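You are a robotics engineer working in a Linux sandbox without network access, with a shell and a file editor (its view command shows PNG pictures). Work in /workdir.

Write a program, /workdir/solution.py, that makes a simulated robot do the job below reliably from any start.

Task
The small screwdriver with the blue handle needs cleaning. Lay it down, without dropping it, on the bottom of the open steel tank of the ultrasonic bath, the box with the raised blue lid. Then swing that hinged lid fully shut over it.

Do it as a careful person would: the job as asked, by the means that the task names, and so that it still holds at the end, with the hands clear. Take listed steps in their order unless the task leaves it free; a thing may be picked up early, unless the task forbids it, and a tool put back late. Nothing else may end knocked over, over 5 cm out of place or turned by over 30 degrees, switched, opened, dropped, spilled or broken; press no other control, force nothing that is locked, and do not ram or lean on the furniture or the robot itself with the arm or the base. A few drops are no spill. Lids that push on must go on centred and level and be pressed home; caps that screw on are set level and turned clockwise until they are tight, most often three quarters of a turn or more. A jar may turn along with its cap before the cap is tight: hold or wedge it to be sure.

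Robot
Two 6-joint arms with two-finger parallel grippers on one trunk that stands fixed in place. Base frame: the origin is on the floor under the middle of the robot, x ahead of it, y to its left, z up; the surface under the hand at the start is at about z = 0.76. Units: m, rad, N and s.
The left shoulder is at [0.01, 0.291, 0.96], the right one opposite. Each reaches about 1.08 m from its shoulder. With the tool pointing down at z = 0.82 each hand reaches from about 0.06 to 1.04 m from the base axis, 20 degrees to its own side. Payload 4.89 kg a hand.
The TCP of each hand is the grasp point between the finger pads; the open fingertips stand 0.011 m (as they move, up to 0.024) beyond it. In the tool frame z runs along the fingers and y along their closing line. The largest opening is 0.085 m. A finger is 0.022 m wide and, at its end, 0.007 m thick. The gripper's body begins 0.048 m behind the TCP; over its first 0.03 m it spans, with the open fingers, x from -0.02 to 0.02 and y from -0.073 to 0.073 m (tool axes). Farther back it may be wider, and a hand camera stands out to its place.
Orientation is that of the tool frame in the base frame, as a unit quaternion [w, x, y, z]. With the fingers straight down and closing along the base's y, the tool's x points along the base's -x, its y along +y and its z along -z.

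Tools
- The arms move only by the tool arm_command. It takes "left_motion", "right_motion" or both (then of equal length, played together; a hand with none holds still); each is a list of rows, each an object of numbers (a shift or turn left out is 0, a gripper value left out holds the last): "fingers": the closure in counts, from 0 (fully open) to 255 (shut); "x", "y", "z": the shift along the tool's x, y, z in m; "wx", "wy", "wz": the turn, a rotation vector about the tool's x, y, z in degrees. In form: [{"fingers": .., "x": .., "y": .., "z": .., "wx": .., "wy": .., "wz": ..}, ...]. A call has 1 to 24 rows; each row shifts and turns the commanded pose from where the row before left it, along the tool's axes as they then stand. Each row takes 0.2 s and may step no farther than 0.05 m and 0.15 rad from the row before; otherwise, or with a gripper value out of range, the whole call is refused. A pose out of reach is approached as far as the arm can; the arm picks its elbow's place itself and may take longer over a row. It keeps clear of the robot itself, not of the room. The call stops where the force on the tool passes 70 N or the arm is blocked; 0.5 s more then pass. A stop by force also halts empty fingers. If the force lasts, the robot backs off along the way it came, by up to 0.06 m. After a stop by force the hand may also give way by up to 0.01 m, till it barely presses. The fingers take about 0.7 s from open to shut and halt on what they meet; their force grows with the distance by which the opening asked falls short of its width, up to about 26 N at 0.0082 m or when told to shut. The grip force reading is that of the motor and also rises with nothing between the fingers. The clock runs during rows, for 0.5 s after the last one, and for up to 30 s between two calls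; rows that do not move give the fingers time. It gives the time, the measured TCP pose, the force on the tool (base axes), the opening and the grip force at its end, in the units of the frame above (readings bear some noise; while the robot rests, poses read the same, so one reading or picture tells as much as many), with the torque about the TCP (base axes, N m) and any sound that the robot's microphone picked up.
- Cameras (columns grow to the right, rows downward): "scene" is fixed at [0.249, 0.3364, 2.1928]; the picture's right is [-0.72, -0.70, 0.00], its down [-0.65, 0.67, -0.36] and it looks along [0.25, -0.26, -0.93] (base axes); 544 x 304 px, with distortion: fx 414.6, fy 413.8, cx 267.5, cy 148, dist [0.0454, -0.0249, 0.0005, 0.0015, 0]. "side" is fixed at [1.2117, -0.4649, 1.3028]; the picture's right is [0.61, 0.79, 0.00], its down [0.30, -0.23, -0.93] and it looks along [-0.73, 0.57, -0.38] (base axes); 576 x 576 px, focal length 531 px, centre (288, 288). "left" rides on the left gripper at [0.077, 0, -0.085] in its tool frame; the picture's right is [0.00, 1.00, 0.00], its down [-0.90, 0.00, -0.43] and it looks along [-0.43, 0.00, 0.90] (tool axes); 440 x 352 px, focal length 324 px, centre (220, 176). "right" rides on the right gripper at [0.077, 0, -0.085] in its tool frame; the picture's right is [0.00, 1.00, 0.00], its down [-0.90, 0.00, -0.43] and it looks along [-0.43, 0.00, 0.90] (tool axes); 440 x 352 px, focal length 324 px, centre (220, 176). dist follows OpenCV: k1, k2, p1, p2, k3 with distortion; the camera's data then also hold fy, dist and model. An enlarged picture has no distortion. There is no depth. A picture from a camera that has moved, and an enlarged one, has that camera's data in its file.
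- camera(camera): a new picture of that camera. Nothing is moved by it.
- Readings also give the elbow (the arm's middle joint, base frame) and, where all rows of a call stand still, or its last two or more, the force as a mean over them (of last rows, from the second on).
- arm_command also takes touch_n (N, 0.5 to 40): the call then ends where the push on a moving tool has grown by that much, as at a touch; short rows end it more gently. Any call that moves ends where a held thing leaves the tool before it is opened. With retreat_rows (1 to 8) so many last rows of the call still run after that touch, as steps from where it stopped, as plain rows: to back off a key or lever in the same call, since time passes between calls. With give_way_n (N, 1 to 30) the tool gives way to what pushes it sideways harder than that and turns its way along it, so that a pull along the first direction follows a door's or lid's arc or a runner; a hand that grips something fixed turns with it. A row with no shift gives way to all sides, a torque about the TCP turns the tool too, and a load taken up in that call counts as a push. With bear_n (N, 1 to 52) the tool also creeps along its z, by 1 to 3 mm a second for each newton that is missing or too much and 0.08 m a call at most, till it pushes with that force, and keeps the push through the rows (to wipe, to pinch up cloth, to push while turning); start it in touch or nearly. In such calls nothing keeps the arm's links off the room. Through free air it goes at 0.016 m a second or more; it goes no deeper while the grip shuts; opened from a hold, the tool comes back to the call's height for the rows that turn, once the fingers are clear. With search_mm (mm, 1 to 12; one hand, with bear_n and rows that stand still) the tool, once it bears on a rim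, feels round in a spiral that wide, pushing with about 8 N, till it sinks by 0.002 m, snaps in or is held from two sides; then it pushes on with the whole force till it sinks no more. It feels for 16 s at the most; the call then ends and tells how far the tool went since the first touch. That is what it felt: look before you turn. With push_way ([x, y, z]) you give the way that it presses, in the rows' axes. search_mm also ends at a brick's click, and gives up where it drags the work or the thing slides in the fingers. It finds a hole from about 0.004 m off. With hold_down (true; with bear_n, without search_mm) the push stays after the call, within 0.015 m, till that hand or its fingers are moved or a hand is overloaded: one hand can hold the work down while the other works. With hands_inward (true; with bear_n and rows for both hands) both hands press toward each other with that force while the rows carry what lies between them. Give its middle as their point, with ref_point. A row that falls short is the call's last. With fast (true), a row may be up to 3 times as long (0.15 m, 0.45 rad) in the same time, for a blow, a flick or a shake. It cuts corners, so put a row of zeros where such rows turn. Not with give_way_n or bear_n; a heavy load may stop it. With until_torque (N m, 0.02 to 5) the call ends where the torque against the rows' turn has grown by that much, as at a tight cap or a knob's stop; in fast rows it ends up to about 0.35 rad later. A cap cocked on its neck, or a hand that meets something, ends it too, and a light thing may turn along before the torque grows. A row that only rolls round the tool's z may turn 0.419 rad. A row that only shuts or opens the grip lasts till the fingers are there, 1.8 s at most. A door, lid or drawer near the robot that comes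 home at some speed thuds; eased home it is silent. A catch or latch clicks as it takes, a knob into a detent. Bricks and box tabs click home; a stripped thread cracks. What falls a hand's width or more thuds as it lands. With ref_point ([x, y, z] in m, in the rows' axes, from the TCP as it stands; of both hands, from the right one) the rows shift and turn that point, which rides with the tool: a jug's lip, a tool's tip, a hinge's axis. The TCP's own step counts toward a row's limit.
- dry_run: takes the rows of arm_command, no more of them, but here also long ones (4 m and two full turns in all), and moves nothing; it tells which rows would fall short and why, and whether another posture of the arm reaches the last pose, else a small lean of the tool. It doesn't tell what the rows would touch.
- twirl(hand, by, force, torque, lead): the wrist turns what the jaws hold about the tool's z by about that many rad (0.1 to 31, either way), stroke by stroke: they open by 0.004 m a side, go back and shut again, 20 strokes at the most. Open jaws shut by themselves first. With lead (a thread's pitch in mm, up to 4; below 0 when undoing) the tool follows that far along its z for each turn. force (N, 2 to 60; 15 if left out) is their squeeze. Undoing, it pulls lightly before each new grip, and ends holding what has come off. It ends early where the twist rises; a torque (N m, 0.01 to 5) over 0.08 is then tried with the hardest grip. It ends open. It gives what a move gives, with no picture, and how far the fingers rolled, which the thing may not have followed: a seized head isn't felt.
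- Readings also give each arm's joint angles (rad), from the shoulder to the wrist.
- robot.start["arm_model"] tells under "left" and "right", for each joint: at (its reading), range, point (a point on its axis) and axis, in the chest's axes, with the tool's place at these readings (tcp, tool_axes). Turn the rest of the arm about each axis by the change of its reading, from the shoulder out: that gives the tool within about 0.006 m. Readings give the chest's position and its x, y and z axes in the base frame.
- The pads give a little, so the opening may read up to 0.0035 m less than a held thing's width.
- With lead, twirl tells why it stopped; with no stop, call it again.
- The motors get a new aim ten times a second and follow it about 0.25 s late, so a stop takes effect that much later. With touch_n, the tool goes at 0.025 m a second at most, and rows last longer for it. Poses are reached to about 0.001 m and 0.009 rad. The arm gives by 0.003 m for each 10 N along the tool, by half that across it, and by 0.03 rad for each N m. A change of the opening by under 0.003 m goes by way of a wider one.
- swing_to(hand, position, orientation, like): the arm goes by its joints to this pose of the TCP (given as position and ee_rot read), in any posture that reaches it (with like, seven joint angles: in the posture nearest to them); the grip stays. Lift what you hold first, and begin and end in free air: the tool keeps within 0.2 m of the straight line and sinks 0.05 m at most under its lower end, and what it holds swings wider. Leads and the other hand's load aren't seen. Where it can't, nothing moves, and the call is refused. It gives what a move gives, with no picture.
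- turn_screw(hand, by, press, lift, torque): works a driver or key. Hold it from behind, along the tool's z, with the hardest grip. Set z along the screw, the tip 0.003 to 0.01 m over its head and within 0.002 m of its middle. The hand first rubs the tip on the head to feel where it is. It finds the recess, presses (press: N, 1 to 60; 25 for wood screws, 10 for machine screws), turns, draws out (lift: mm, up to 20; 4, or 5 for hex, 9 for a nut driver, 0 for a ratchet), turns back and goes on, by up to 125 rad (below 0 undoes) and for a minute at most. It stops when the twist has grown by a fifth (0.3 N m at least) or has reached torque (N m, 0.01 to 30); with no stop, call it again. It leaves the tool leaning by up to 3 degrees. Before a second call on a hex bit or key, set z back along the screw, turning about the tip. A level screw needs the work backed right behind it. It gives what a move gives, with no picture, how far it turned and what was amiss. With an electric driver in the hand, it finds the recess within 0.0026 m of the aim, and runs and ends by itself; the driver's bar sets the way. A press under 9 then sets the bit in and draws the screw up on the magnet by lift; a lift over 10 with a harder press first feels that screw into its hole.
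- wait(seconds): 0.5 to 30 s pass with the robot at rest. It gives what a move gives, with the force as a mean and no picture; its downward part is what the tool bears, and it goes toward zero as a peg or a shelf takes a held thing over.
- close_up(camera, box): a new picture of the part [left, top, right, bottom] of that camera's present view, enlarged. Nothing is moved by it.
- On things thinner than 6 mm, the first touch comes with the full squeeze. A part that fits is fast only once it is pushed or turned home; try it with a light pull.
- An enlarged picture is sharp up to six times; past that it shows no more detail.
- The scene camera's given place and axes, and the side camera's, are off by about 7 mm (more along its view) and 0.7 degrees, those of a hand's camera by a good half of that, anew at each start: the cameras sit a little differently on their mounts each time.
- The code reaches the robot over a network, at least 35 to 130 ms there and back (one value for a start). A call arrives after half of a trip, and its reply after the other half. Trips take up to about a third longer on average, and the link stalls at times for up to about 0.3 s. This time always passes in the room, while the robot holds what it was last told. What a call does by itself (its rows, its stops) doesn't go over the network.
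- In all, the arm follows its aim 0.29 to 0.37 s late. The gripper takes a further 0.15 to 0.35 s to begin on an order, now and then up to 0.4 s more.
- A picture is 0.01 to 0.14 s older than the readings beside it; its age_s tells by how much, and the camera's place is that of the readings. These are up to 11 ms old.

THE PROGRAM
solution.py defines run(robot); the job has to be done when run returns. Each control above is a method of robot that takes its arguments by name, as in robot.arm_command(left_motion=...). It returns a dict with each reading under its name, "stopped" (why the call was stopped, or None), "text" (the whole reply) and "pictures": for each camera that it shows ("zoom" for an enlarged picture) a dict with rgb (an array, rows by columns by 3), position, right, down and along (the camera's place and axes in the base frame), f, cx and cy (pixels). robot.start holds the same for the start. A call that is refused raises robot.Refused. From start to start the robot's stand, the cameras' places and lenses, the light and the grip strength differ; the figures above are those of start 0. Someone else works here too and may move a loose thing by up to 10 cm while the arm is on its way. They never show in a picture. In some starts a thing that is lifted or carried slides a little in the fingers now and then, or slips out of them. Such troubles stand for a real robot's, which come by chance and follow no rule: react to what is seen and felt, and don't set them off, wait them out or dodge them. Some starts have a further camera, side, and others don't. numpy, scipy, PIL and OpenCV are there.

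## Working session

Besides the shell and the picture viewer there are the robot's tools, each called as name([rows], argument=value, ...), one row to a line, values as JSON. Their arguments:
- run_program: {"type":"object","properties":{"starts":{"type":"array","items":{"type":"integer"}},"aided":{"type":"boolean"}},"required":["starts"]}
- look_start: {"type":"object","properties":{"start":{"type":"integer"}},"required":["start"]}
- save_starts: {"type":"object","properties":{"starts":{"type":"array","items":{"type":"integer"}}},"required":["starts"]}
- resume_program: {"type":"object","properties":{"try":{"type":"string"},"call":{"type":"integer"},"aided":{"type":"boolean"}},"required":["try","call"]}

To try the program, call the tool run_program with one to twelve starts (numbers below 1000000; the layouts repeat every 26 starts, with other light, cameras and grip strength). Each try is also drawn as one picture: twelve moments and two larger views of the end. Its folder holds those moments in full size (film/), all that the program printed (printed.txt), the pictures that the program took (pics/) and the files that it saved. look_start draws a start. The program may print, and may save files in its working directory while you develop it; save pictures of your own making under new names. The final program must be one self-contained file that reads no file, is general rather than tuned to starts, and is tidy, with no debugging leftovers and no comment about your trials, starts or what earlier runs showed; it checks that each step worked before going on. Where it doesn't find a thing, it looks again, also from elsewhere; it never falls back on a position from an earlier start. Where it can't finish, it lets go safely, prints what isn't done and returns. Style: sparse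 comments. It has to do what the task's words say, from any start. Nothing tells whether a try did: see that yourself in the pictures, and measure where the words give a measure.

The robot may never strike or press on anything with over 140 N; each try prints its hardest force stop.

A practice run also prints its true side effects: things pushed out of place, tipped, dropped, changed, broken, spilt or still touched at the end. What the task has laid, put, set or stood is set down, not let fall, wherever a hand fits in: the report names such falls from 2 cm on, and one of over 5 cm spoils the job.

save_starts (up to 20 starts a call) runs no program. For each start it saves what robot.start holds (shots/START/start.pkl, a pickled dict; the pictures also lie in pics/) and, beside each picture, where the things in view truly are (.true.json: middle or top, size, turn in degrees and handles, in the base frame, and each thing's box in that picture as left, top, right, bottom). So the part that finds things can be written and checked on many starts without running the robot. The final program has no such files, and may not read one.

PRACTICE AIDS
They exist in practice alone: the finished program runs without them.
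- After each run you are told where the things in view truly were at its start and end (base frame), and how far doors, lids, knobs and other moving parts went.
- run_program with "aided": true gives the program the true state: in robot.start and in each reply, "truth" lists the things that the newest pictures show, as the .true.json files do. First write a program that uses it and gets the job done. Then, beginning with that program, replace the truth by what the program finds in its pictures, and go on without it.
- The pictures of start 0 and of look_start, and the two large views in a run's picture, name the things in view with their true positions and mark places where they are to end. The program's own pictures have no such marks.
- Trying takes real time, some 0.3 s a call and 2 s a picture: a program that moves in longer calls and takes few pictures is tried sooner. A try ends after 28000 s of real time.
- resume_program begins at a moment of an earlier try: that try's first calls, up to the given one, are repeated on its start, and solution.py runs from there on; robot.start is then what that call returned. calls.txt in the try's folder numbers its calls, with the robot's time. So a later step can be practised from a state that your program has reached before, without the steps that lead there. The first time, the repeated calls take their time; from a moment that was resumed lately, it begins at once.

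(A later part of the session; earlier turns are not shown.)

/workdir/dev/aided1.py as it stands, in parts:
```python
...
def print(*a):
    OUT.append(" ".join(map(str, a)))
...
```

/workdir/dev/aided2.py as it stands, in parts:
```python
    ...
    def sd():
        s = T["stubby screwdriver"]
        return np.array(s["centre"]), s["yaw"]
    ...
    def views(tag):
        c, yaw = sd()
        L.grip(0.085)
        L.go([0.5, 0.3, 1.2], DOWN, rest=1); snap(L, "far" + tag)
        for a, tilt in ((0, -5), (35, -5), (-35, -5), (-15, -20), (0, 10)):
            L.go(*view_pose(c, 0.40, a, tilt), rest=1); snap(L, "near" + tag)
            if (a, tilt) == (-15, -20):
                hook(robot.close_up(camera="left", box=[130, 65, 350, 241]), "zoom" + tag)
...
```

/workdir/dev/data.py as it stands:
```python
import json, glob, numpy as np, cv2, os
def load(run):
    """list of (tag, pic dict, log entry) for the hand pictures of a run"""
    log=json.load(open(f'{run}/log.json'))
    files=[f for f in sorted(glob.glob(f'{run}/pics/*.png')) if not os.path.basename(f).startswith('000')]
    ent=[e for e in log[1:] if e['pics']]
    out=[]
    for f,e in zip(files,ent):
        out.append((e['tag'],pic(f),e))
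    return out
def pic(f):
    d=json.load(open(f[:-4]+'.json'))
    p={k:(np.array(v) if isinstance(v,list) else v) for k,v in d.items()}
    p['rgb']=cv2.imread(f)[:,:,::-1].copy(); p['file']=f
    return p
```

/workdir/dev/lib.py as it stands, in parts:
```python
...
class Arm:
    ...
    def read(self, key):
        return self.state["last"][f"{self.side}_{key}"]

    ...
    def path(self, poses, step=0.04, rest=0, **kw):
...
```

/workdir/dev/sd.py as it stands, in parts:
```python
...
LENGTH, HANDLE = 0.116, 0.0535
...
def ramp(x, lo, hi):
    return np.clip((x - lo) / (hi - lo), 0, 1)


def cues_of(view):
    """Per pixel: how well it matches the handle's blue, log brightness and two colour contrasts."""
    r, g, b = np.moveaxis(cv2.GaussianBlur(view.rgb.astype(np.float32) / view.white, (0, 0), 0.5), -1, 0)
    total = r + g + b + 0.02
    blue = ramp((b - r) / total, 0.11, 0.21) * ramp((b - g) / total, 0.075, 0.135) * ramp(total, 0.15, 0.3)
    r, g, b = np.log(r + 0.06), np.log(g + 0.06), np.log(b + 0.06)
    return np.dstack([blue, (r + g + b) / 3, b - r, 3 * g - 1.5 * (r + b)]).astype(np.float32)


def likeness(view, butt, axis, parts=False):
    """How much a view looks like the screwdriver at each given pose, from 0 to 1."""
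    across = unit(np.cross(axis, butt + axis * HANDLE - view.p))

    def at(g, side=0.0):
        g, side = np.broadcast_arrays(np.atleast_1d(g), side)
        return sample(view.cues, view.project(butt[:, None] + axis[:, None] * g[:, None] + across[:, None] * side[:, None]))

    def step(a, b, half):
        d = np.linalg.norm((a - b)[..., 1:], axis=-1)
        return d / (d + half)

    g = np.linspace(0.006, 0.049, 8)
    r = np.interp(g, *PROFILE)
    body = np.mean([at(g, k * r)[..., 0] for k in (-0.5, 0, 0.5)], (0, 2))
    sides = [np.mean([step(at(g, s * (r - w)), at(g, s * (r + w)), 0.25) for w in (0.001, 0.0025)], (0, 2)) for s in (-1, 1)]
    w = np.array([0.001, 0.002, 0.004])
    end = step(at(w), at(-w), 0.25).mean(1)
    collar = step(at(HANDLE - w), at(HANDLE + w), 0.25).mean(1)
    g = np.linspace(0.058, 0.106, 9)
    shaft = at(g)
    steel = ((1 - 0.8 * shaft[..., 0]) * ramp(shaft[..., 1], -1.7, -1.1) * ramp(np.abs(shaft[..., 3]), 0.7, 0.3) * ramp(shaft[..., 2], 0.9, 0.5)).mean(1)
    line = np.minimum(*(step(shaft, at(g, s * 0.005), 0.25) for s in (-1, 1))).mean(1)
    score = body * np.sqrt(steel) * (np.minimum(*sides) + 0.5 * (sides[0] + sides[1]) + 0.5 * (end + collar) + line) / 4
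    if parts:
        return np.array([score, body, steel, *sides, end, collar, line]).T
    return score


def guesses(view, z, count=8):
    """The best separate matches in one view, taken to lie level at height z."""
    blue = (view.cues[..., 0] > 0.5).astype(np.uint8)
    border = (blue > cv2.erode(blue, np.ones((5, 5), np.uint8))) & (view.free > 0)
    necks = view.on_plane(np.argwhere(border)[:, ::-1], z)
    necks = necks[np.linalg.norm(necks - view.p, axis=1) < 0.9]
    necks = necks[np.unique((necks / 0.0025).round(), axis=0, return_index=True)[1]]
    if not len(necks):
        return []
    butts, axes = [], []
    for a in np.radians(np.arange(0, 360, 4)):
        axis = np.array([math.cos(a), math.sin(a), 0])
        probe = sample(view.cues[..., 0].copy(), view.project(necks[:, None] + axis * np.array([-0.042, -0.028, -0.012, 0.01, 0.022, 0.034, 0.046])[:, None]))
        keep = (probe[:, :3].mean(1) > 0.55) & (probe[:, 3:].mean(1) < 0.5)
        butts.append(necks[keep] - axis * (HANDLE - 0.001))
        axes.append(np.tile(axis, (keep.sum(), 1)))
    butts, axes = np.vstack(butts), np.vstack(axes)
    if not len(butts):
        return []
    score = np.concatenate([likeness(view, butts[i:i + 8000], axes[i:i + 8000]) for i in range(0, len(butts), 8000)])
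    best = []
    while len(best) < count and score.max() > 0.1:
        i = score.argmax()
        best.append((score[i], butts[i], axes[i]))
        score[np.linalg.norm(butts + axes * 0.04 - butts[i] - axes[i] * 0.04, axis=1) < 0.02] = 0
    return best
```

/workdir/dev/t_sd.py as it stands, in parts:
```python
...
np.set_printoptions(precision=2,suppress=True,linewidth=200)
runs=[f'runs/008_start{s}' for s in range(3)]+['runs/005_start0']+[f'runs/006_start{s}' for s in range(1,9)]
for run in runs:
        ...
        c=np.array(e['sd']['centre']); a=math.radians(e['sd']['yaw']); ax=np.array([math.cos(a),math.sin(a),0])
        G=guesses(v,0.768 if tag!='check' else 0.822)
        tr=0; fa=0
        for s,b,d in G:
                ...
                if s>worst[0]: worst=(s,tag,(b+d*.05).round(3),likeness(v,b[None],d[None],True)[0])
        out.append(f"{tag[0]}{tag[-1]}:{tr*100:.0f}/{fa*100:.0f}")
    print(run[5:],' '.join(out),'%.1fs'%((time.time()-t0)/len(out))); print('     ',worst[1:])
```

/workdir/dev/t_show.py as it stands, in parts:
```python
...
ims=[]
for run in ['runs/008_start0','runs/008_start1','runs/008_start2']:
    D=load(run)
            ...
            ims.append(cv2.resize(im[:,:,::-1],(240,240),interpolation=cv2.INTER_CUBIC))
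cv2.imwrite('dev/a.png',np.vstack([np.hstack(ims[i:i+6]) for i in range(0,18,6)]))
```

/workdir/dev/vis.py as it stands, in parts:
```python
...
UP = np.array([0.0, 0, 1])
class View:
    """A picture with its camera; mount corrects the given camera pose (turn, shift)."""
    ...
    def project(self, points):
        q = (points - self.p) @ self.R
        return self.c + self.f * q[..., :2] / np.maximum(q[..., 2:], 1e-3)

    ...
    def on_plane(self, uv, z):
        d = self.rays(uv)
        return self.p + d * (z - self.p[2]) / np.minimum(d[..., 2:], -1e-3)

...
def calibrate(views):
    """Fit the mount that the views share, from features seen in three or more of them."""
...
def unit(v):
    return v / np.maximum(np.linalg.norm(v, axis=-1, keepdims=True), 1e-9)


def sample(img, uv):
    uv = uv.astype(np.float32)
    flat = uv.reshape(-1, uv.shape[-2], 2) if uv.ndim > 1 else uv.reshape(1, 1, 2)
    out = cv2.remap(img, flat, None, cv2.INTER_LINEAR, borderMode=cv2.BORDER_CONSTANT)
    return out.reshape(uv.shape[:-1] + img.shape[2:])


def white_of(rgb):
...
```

```bash
cd /workdir; python - <<'E'
import re
s=open('dev/sd.py').read()
a=s.index("    g = np.linspace(0.058, 0.106, 9)"); b=s.index("def guesses")
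s=s[:a]+'''    g = np.linspace(0.058, 0.106, 9)
    strip = {k: at(g, k * 0.0015) for k in (-3, -2, -1, 0, 1, 2, 3)}
    shaft = strip[0]
    steel = ((1 - 0.8 * shaft[..., 0]) * ramp(shaft[..., 1], -1.7, -1.1) * ramp(np.abs(shaft[..., 3]), 0.7, 0.3) * ramp(shaft[..., 2], 0.9, 0.5)).mean(1)
    ridge = np.sqrt(np.max([((middle - strip[-k]) * (middle - strip[k]))[..., 1:].sum(-1).clip(0) for middle, k in
                            ((shaft, 2), ((strip[-1] + strip[1]) / 2, 3))], 0))
    line = (ridge / (ridge + 0.12)).mean(1)
    score = body * np.sqrt(steel * line) * (np.minimum(*sides) + 0.5 * (sides[0] + sides[1] + end + collar)) / 3
    if parts:
        return np.array([score, body, steel, *sides, end, collar, line]).T
    return score


'''+s[b:]
open('dev/sd.py','w').write(s)
s=open('dev/t_sd.py').read()
s=s.replace("tr=0; fa=0","tr=0; fa=0; fl=0").replace("            else:\n","            elif np.linalg.norm(v.project(b+d*.026)-v.project(c-ax*.032))<16: fl=max(fl,s)\n            else:\n").replace("{fa*100:.0f}","{fl*100:.0f}/{fa*100:.0f}").replace("range(1,9)","range(1,9,2)")
s=s.replace("count","count").replace("G=guesses(v,0.768 if tag!='check' else 0.822)","G=guesses(v,0.768 if tag!='check' else 0.822,12)")
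open('dev/t_sd.py','w').write(s)
E
python dev/t_sd.py
```

```text
008_start0 sL:49/33/37 f0:50/0/33 n0:61/32/33 n0:66/31/32 n0:64/24/27 n0:59/0/36 n0:54/0/33 f1:38/0/33 n1:51/0/34 n1:41/0/34 n1:49/0/34 n1:45/0/33 n1:45/0/35 f2:52/0/33 n2:46/0/36 n2:55/27/35 n2:55/28/32 n2:43/0/32 n2:56/31/33 f3:63/32/38 n3:67/35/28 n3:57/30/32 n3:69/30/28 n3:62/32/34 n3:62/31/32 sR:52/29/30 sR:48/30/31 sR:45/27/32 ck:0/0/0 ck:0/0/0 ck:0/0/0 2.7s
      ('far3', array([0.6 , 0.49, 0.77]), array([0.38, 0.89, 0.81, 0.5 , 0.61, 0.58, 0.53, 0.78], dtype=float32))
008_start1 sL:41/0/34 f0:50/0/32 n0:56/0/35 n0:57/28/41 n0:63/25/29 n0:43/0/34 n0:55/0/36 f1:45/0/34 n1:51/0/33 n1:48/0/39 n1:55/0/34 n1:52/0/32 n1:54/0/33 f2:40/0/33 n2:53/26/27 n2:59/23/27 n2:47/23/28 n2:49/26/27 n2:57/21/25 f3:54/0/31 n3:65/31/37 n3:59/31/40 n3:61/25/33 n3:58/28/34 n3:62/28/38 sR:45/12/0 sR:45/15/19 sR:51/18/0 ck:61/23/0 ck:53/25/0 ck:48/22/0 1.9s
      ('near0', array([0.59, 0.39, 0.77]), array([0.41, 0.91, 0.69, 0.56, 0.55, 0.85, 0.54, 0.8 ], dtype=float32))
008_start2 sL:32/0/30 f0:39/0/31 n0:56/0/34 n0:53/0/35 n0:56/22/26 n0:52/0/34 n0:50/0/35 f1:35/0/30 n1:43/0/33 n1:37/0/38 n1:50/0/32 n1:44/0/30 n1:45/0/34 f2:53/42/39 n2:54/40/45 n2:58/38/43 n2:61/44/40 n2:46/39/31 n2:62/39/44 f3:53/23/32 n3:54/32/31 n3:60/19/24 n3:58/19/32 n3:34/0/33 n3:61/0/28 sR:41/12/0 sR:42/15/19 sR:49/17/0 ck:60/33/0 ck:58/35/11 ck:59/29/0 2.0s
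      ('near2', array([0.59, 0.44, 0.77]), array([0.45, 0.97, 0.82, 0.6 , 0.51, 0.68, 0.61, 0.82], dtype=float32))
005_start0 sL:49/33/37 sL:66/29/33 sL:62/28/36 sL:66/0/30 sL:0/0/33 sL:63/29/29 sL:63/29/33 sL:59/27/33 sR:53/16/0 sR:50/17/0 sR:48/16/0 ck:58/22/0 1.7s
      ('surveyL', array([0.6 , 0.49, 0.77]), array([0.37, 0.84, 0.8 , 0.5 , 0.65, 0.65, 0.49, 0.79], dtype=float32))
006_start1 sL:41/0/34 sL:55/28/35 sL:53/29/40 sL:52/30/42 sL:0/0/32 sL:51/28/28 sL:62/27/34 sL:47/0/35 sR:53/14/0 sR:56/13/0 sR:46/15/0 ck:61/25/0 1.8s
      ('sdL', array([0.59, 0.39, 0.77]), array([0.42, 0.93, 0.72, 0.56, 0.55, 0.83, 0.59, 0.79], dtype=float32))
006_start3 sL:40/0/35 sL:48/21/31 sL:57/0/37 sL:59/25/36 sL:0/0/31 sL:54/24/26 sL:58/21/28 sL:56/0/34 sR:49/14/0 sR:53/13/0 sR:48/13/0 ck:53/20/0 1.3s
      ('sdL', array([0.59, 0.49, 0.77]), array([0.37, 0.88, 0.75, 0.57, 0.48, 0.78, 0.62, 0.73], dtype=float32))
006_start5 sL:36/0/32 sL:56/0/33 sL:43/27/43 sL:43/29/36 sL:0/0/31 sL:51/24/27 sL:53/0/33 sL:56/0/35 sR:62/16/0 sR:55/17/0 sR:53/15/0 ck:62/23/0 1.4s
      ('sdL', array([0.6 , 0.44, 0.77]), array([0.43, 0.88, 0.82, 0.6 , 0.56, 0.8 , 0.61, 0.78], dtype=float32))
006_start7 sL:53/0/34 sL:59/0/33 sL:62/28/38 sL:60/32/36 sL:0/0/36 sL:56/31/28 sL:61/27/31 sL:58/0/34 sR:58/20/0 sR:56/15/0 sR:52/17/0 ck:65/21/0 1.8s
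      ('sdL', array([0.59, 0.4 , 0.77]), array([0.38, 0.94, 0.55, 0.68, 0.56, 0.65, 0.58, 0.83], dtype=float32))
```

```bash
cd /workdir; cat > dev/t_sd2.py <<'E'
import sys,time,pickle; sys.path.insert(0,'dev')
from data import *; from sd import *
np.set_printoptions(precision=2,suppress=True,linewidth=200)
runs=[f'runs/008_start{s}' for s in range(3)]+[f'runs/006_start{s}' for s in range(3,9)]
for run in runs:
    D=load(run); W=white_of([p for tag,p,e in D if tag=='surveyL'][0]['rgb'])
    T=[];F=[]
    for tag,p,e in [x for x in D if x[0][:3] in('nea','sdL')][::3]:
        v=View(p,None,e['L'][2],W); v.cues=cues_of(v)
        c=np.array(e['sd']['centre']); a=math.radians(e['sd']['yaw']); ax=np.array([math.cos(a),math.sin(a),0])
        for s,b,d in guesses(v,0.768,4):
            h=np.median(sample(v.smooth,v.project(b+d*np.linspace(.008,.046,9)[:,None])),0)
            sh=sample(v.cues,v.project(b+d*np.linspace(.058,.106,9)[:,None]))
            row=[(h[2]-h[0])/h.sum(),(h[2]-h[1])/(h[2]-h[0]),h.mean(),*np.percentile(sh[:,1],[20,50]),np.median(sh[:,2]),np.median(sh[:,3])]
            if np.linalg.norm(v.project(b+d*.05)-v.project(c-ax*.008))<14 and d@ax>.9: T.append(row)
            elif s>0.28 and np.linalg.norm(v.project(b+d*.026)-v.project(c-ax*.032))>16: F.append(row)
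    print(run[5:],'T',np.min(T,0),np.max(T,0)); 
    if F: print('           F',np.min(F,0),np.max(F,0))
E
python dev/t_sd2.py
```

```text
008_start0 T [ 0.22  0.57  0.27 -0.56 -0.48 -0.06 -0.11] [ 0.34  0.63  0.5   0.04  0.07  0.08 -0.  ]
           F [ 0.25  0.49  0.29 -1.82 -1.34  0.01 -0.02] [ 0.34  0.63  0.51 -0.57 -0.4   0.48  0.09]
008_start1 T [ 0.21  0.56  0.22 -1.11 -0.62 -0.04 -0.11] [0.32 0.63 0.52 0.07 0.09 0.05 0.04]
           F [ 0.21  0.43  0.21 -1.63 -1.28  0.03 -0.04] [ 0.34  0.61  0.61 -0.48 -0.37  0.46  0.09]
008_start2 T [ 0.19  0.57  0.28 -0.73 -0.64 -0.06 -0.09] [ 0.33  0.62  0.64 -0.    0.06  0.21 -0.  ]
           F [ 0.25  0.37  0.32 -1.74 -1.35  0.05 -0.06] [ 0.35  0.59  0.61 -0.18 -0.08  0.39  0.06]
006_start3 T [ 0.32  0.57  0.26 -0.8  -0.74  0.04  0.02] [ 0.33  0.57  0.27 -0.73 -0.59  0.08  0.03]
           F [ 0.28  0.47  0.3  -1.97 -1.34  0.06  0.01] [ 0.33  0.59  0.45 -1.09 -0.98  0.08  0.09]
006_start4 T [ 0.32  0.58  0.27 -0.63 -0.59  0.07 -0.01] [ 0.36  0.58  0.32 -0.58 -0.55  0.08  0.02]
           F [ 0.2   0.49  0.32 -2.08 -1.19 -0.01 -0.02] [ 0.33  0.58  0.61 -0.7  -0.64  0.4   0.07]
006_start5 T [ 0.34  0.58  0.33 -0.7  -0.63  0.06 -0.  ] [ 0.34  0.59  0.34 -0.62 -0.6   0.1   0.  ]
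           F [ 0.26  0.31  0.31 -1.83 -1.25  0.03 -0.02] [ 0.45  0.64  0.47 -0.67 -0.43  0.25  0.16]
006_start6 T [ 0.33  0.58  0.33 -0.66 -0.51  0.06  0.01] [ 0.35  0.58  0.36 -0.52 -0.45  0.06  0.02]
           F [ 0.22  0.31  0.21 -1.81 -1.13  0.01 -0.03] [ 0.42  0.66  0.48 -0.99 -0.64  0.42  0.08]
006_start7 T [ 0.32  0.58  0.27 -0.77 -0.7   0.04 -0.  ] [ 0.34  0.59  0.28 -0.62 -0.53  0.06  0.01]
           F [ 0.25  0.51  0.28 -1.9  -1.2   0.04 -0.03] [ 0.37  0.64  0.39 -0.78 -0.63  0.36  0.05]
006_start8 T [ 0.33  0.57  0.28 -0.62 -0.52  0.05 -0.  ] [ 0.34  0.58  0.31 -0.61 -0.44  0.1   0.01]
           F [ 0.21  0.53  0.19 -2.06 -1.36  0.01 -0.01] [ 0.33  0.62  0.63 -0.68 -0.66  0.39  0.07]
```

```bash
cd /workdir; python - <<'E'
s=open('dev/sd.py').read()
s=s.replace("ramp(shaft[..., 1], -1.7, -1.1) * ramp(np.abs(shaft[..., 3]), 0.7, 0.3) * ramp(shaft[..., 2], 0.9, 0.5)","ramp(shaft[..., 1], -1.35, -0.85) * ramp(np.abs(shaft[..., 3]), 0.6, 0.25) * ramp(shaft[..., 2], 0.8, 0.4)")
s=s.replace("score = body * np.sqrt(steel * line)","score = body ** 1.5 * steel * np.sqrt(line)")
s=s.replace("ramp((b - g) / total, 0.075, 0.135)","ramp((b - g) / np.maximum(b - r, 0.01), 0.36, 0.5)")
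s+='''

def agreement(views, butt, axis):
    """Likeness over several views; the worst ones may be hidden and don't count."""
    scores = np.sort([likeness(v, butt, axis) for v in views], 0)
    return scores[len(views) // 3:].mean(0)


def climb(score, start, spread, rounds=8, size=250):
    """Maximise a score of many parameter rows at once by narrowing random samples."""
    rng = np.random.default_rng(0)
    mean, cov = np.array(start, float), np.diag(np.square(spread))
    for _ in range(rounds):
        trial = rng.multivariate_normal(mean, cov, size)
        trial[0] = mean
        elite = trial[np.argsort(score(trial))[-size // 8:]]
        cov = 0.7 * (elite - mean).T @ (elite - mean) / len(elite) + 0.15 * cov
        mean = elite.mean(0)
    return mean, score(mean[None])[0]


def direction(yaw, pitch):
    return np.stack([np.cos(yaw) * np.cos(pitch), np.sin(yaw) * np.cos(pitch), np.sin(pitch)], -1)


def refine(views, butt, axis, floor, height=0.003, pitch=0.05):
    def score(x):
        d = direction(x[:, 3], x[:, 4])
        b = x[:, :3] - d * 0.04
        sunk = np.maximum(floor + 0.006 - b[:, 2] - 0.018 * d[:, 2], 0) + np.maximum(floor - b[:, 2] - LENGTH * d[:, 2], 0)
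        return agreement(views, b, d) - 10 * sunk - 0.3 * (x[:, 4] - math.asin(axis[2])) ** 2
    x, best = climb(score, [*(butt + axis * 0.04), math.atan2(axis[1], axis[0]), math.asin(axis[2])], [0.002, 0.002, height, 0.04, pitch])
    d = direction(x[3], x[4])
    return best, x[:3] - d * 0.04, d


def locate(views, floor):
    """The best match of the screwdriver across views, lying on or a little above the floor height."""
    found = []
    for v in views:
        for _, butt, axis in guesses(v, floor + 0.008, 3):
            ray = butt + axis * HANDLE - v.p
            butts = butt + ray * np.linspace(-0.004, 0.07, 25)[:, None] / ray[2]
            score = agreement(views, butts, np.tile(axis, (len(butts), 1)))
            found.append((score.max(), butts[score.argmax()], axis))
    found.sort(key=lambda f: -f[0])
    distinct = []
    for _, butt, axis in found:
        if len(distinct) < 3 and all(np.linalg.norm(butt - b) > 0.012 for b, _ in distinct):
            distinct.append((butt, axis))
    return sorted((refine(views, butt, axis, floor) for butt, axis in distinct), key=lambda f: -f[0])
'''
open('dev/sd.py','w').write(s)
E
cat > dev/t_sd3.py <<'E'
import sys,time,pickle; sys.path.insert(0,'dev')
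from data import *; from sd import *
np.set_printoptions(precision=1,suppress=True,linewidth=200)
runs=[f'runs/008_start{s}' for s in range(3)]+[f'runs/006_start{s}' for s in range(3,9)]
for run in runs:
    D=load(run); W=white_of([p for tag,p,e in D if tag=='surveyL'][0]['rgb']); m=np.zeros(6)
    for k in ['near0','near1','near2','near3','sdL']:
        S=[(p,e) for tag,p,e in D if tag==k]
        if not S: continue
        S=S if k!='sdL' else [S[i] for i in (0,2,3,4,6)]
        V=[View(p,m,e['L'][2],W) for p,e in S]
        for v in V: v.cues=cues_of(v)
        if k in('near0','sdL'): calibrate(V)
        e=S[0][1]; t0=time.time()
        c=np.array(e['sd']['centre']); a=math.radians(e['sd']['yaw']); ax=np.array([math.cos(a),math.sin(a),0])
        F=locate(V,0.76); s,b,d=F[0]
        err=b+d*.058-c
        print(run[5:],k,'%.2f'%s,[round(float(f[0]),2) for f in F[1:]],'along,lat,z',np.array([err@ax,err@np.cross(UP,ax),err[2]])*1000,'yaw %.1f pitch %.1f'%(math.degrees(np.cross(ax,d)[2]),math.degrees(d[2])),'%.1fs'%(time.time()-t0))
E
python dev/t_sd3.py
```

```text
008_start0 near0 0.68 [0.3, 0.26] along,lat,z [-1.7 -0.9  0.6] yaw -0.9 pitch -3.2 10.7s
008_start0 near1 0.54 [0.28, 0.25] along,lat,z [-0.6 -0.5  4.3] yaw -0.0 pitch 3.7 9.9s
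008_start0 near2 0.58 [0.23, 0.23] along,lat,z [-1.1 -0.9  1.2] yaw -0.8 pitch -4.3 6.4s
008_start0 near3 0.67 [0.29, 0.23] along,lat,z [-2.4 -0.9  0.8] yaw -0.8 pitch -2.7 5.6s
008_start1 near0 0.67 [0.3, 0.24] along,lat,z [-2.4 -0.4 -1.4] yaw -0.1 pitch -1.5 5.1s
008_start1 near1 0.55 [0.24, 0.23] along,lat,z [-1.1 -0.6  0.1] yaw 3.3 pitch -1.8 5.7s
008_start1 near2 0.54 [0.53, 0.22] along,lat,z [-2.  -0.9 -2.7] yaw -3.7 pitch -2.8 3.1s
008_start1 near3 0.64 [0.28, 0.24] along,lat,z [-2.6  0.7  0.6] yaw 0.6 pitch -1.2 5.5s
008_start2 near0 0.64 [0.29, 0.27] along,lat,z [-1.5 -0.8 -0.8] yaw -0.3 pitch 0.1 4.9s
008_start2 near1 0.49 [0.3, 0.27] along,lat,z [-1.4  0.3  1.4] yaw -0.5 pitch -2.1 5.2s
008_start2 near2 0.63 [0.37, 0.31] along,lat,z [-1.9 -0.8  0. ] yaw -0.0 pitch -0.7 5.9s
008_start2 near3 0.70 [0.21, 0.19] along,lat,z [-3.1  0.   0.1] yaw -1.2 pitch -1.4 4.5s
006_start3 sdL 0.63 [0.27, 0.25] along,lat,z [-2.4 -0.9  0.4] yaw 0.4 pitch 0.6 4.5s
006_start4 sdL 0.67 [0.31, 0.3] along,lat,z [-2.2 -0.4  0. ] yaw -0.3 pitch -0.7 5.0s
006_start5 sdL 0.63 [0.27, 0.27] along,lat,z [-1.3  0.2 -1.1] yaw 0.1 pitch -0.4 4.7s
006_start6 sdL 0.66 [0.3, 0.3] along,lat,z [-0.6 -0.6 -0.3] yaw -0.2 pitch -0.7 5.1s
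006_start7 sdL 0.67 [0.3, 0.29] along,lat,z [-0.8 -0.2 -0.6] yaw -0.6 pitch -1.6 4.8s
006_start8 sdL 0.67 [0.3, 0.29] along,lat,z [-1.6 -0.4 -1. ] yaw -0.4 pitch -0.7 4.8s
```

```bash
cd /workdir; python - <<'E'
s=open('dev/sd.py').read()
s=s.replace('''    across = unit(np.cross(axis, butt + axis * HANDLE - view.p))

    def at(g, side=0.0):
        g, side = np.broadcast_arrays(np.atleast_1d(g), side)
        return sample(view.cues, view.project(butt[:, None] + axis[:, None] * g[:, None] + across[:, None] * side[:, None]))
''','''    ray = unit(butt + axis * 0.03 - view.p)
    across = unit(np.cross(axis, ray))
    slant = np.tan(np.arcsin((axis * ray).sum(1, keepdims=True).clip(-0.9, 0.9)))

    def at(g, side=0.0):
        points = butt[:, None] + axis[:, None] * g[..., None] + across[:, None] * np.asarray(side)[..., None]
        return sample(view.cues, view.project(points))
''')
s=s.replace('''    end = step(at(w), at(-w), 0.25).mean(1)
    collar = step(at(HANDLE - w), at(HANDLE + w), 0.25).mean(1)
''','''    end, collar = (step(at(e - w), at(e + w), 0.25).mean(1) for e in (-0.003 * np.abs(slant), HANDLE + np.maximum(0.005 * slant, 0.0025 * slant)))
''')
open('dev/sd.py','w').write(s)
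E
cat > dev/t_sd4.py <<'E'
import sys,time,pickle; sys.path.insert(0,'dev')
from data import *; from sd import *
np.set_printoptions(precision=1,suppress=True,linewidth=200)
runs=[f'runs/008_start{s}' for s in range(3)]+[f'runs/006_start{s}' for s in range(3,9)]
def rep(name,F,e):
    c=np.array(e['sd']['centre']); a=math.radians(e['sd']['yaw']); ax=np.array([math.cos(a),math.sin(a),0]); s,b,d=F
    err=b+d*.058-c
    return f"{name} {s:.2f} {np.array([err@ax,err@np.cross(UP,ax),err[2]])*1000} y{math.degrees(np.cross(ax,d)[2]):.1f} p{math.degrees(d[2]):.1f} |"
for run in runs:
    D=load(run); W=white_of([p for tag,p,e in D if tag=='surveyL'][0]['rgb']); m=np.zeros(6)
    S=[(p,e) for tag,p,e in D if tag in('near0','sdL')]
    S=S if len(S)==5 else [S[i] for i in (0,2,3,4,6)]
    V=[View(p,m,e['L'][2],W) for p,e in S]
    for v in V: v.cues=cues_of(v)
    calibrate(V); e=S[0][1]
    c=np.array(e['sd']['centre']); a=math.radians(e['sd']['yaw']); ax=np.array([math.cos(a),math.sin(a),0])
    F=refine(V,c-ax*.058,ax,.76); out=rep('multi',F,e)
    for k in ('pre','pre2'):
        p,e=[(p,e) for tag,p,e in D if tag==k][0]; v=View(p,m,e['L'][2],W); v.cues=cues_of(v)
        out+=rep(k,refine([v],F[1],F[2],.76,1e-5,1e-4),e)
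    print(run[5:],out)
E
python dev/t_sd4.py
```

```text
008_start0 multi 0.69 [-1.2 -1.  -0.1] y-0.8 p-2.5 |pre 0.69 [ 1.  -1.1 -0.1] y0.8 p-2.5 |pre2 0.66 [ 0.6 -0.5 -0.1] y0.8 p-2.5 |
008_start1 multi 0.67 [-1.7 -0.4 -1.5] y-0.0 p-1.4 |pre 0.64 [-1.6 -0.4 -1.5] y1.3 p-1.4 |pre2 0.63 [-1.8 -0.4 -1.5] y1.5 p-1.4 |
008_start2 multi 0.64 [-0.9 -0.7 -0.6] y-0.1 p0.8 |pre 0.64 [-4.8 -0.8 -0.6] y1.2 p0.8 |pre2 0.57 [-4.  -0.9 -0.6] y1.0 p0.8 |
006_start3 multi 0.63 [-1.6 -1.1  0. ] y0.4 p0.7 |pre 0.63 [-3.3 -0.4  0. ] y1.6 p0.7 |pre2 0.55 [-2.  -0.6  0. ] y1.9 p0.7 |
006_start4 multi 0.68 [-0.7 -0.4  0.2] y-0.5 p-1.3 |pre 0.67 [-0.5 -0.9  0.2] y0.6 p-1.3 |pre2 0.62 [-1.5 -0.5  0.2] y1.4 p-1.3 |
006_start5 multi 0.64 [-1.   0.2 -0.9] y0.3 p0.6 |pre 0.63 [-2.2  0.4 -0.9] y1.7 p0.6 |pre2 0.60 [-2.   0.2 -0.9] y1.3 p0.6 |
006_start6 multi 0.67 [-0.2 -0.5 -0.3] y0.1 p-0.1 |pre 0.67 [-2.6 -0.5 -0.3] y1.1 p-0.1 |pre2 0.61 [-5.3 -0.1 -0.3] y1.3 p-0.1 |
006_start7 multi 0.68 [-0.7 -0.2 -0.7] y-0.2 p-0.7 |pre 0.65 [-0.8  0.5 -0.7] y1.2 p-0.7 |pre2 0.62 [-2.4  0.  -0.7] y1.2 p-0.7 |
006_start8 multi 0.68 [-0.5 -0.4 -1.2] y-0.4 p-0.8 |pre 0.66 [-2.6  0.6 -1.2] y1.3 p-0.8 |pre2 0.61 [-4.9  0.7 -1.2] y1.5 p-0.8 |
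```

```bash
cd /workdir
cat > dev/stereo.py <<'E'
from sd import *


def relief(views, floor):
    """Points on the edges of things, by sweeping level planes through the views."""
    clouds = []
    for ref in views:
        others = [v for v in views if v is not ref]
        h, w = ref.free.shape
        slope = np.hypot(*(cv2.Sobel(ref.cues[..., 1], cv2.CV_32F, *d) for d in ((1, 0), (0, 1))))
        ys, xs = np.nonzero((slope > 0.3) & (cv2.erode(ref.free, np.ones((7, 7), np.uint8)) > 0) & (np.indices((h, w)).sum(0) % 2 == 0))
        top = min(v.p[2] for v in views) - 0.1
        levels = ref.p[2] - 1 / np.linspace(1 / (ref.p[2] - floor + 0.012), 1 / (ref.p[2] - top), 260)
        cost = np.empty((len(levels), len(xs)), np.float32)
        corners = np.float32([[0, 0], [w, 0], [w, h * 0.9], [0, h * 0.9]])
        detail = [np.dstack([v.cues[..., 1:], v.free == 0]).astype(np.float32) for v in others]
        mine = np.dstack([ref.cues[..., 1:], np.zeros((h, w))]).astype(np.float32)
        for i, z in enumerate(levels):
            miss = []
            for v, img in zip(others, detail):
                H = cv2.getPerspectiveTransform(corners, v.project(ref.on_plane(corners, z)).astype(np.float32))
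                moved = cv2.warpPerspective(img, H, (w, h), flags=cv2.INTER_LINEAR | cv2.WARP_INVERSE_MAP, borderValue=(0, 0, 0, 1))
                diff = cv2.transform(cv2.absdiff(moved, mine), np.float32([[1, 0.7, 0.5, 2]]))
                miss.append(cv2.blur(np.minimum(diff, 0.8), (7, 7))[ys, xs])
            cost[i] = np.sort(miss, 0)[:2].mean(0)
        best = cost.argmin(0)
        rival = np.where(np.abs(np.arange(len(levels))[:, None] - best) > 4, cost, 9).min(0)
        sure = (cost.min(0) < 0.7 * rival) & (cost.min(0) < 0.25) & (best > 0)
        clouds.append(ref.on_plane(np.c_[xs, ys][sure], levels[best[sure], None]))
    return clouds
E
cat > dev/t_st.py <<'E'
import sys,time,pickle; sys.path.insert(0,'dev')
from data import *; from stereo import *
from scipy.spatial import cKDTree
def draw(P,c,name=''):
    im=np.zeros((560,560,3),np.uint8); P=P[np.argsort(P[:,2])]
    col=cv2.applyColorMap((np.sqrt(np.clip((P[:,2]-.76)/.3,0,1))*255).astype(np.uint8)[:,None],cv2.COLORMAP_TURBO)[:,0]
    for p,k in zip(P,col): cv2.circle(im,(int((p[1]-c[1])*900+280),int((p[0]-c[0])*900+330)),1,tuple(map(int,k)),-1)
    cv2.circle(im,(280,330),4,(255,255,255),1); cv2.putText(im,name,(4,14),0,.5,(255,255,255))
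    return im
if __name__=='__main__':
  ims=[]
  for run in ['runs/008_start0','runs/008_start2']:
    D=load(run); W=white_of([p for tag,p,e in D if tag=='surveyL'][0]['rgb']); m=np.zeros(6)
    S=[(p,e) for tag,p,e in D if tag in('near0','far0')]
    V=[View(p,m,e['L'][2],W) for p,e in S]
    for v in V: v.cues=cues_of(v)
    calibrate(V); t0=time.time(); C=relief(V,.76); print(time.time()-t0,[len(c) for c in C])
    c=np.array(S[0][1]['sd']['centre'])
    T=[cKDTree(x) for x in C]
    P=np.vstack([x[sum(t.query(x,distance_upper_bound=.004)[0]<1 for t in T)>=3] for x in C])
    ims+=[np.vstack([draw(np.vstack(C),c,'all'),draw(P,c,'checked')])]
  cv2.imwrite('dev/a.png',np.hstack(ims))
E
python dev/t_st.py
```

```text
40.819093227386475 [5733, 11607, 9054, 10774, 9305, 10074]
60.85694742202759 [5724, 11514, 10972, 11297, 10683, 11536]
```

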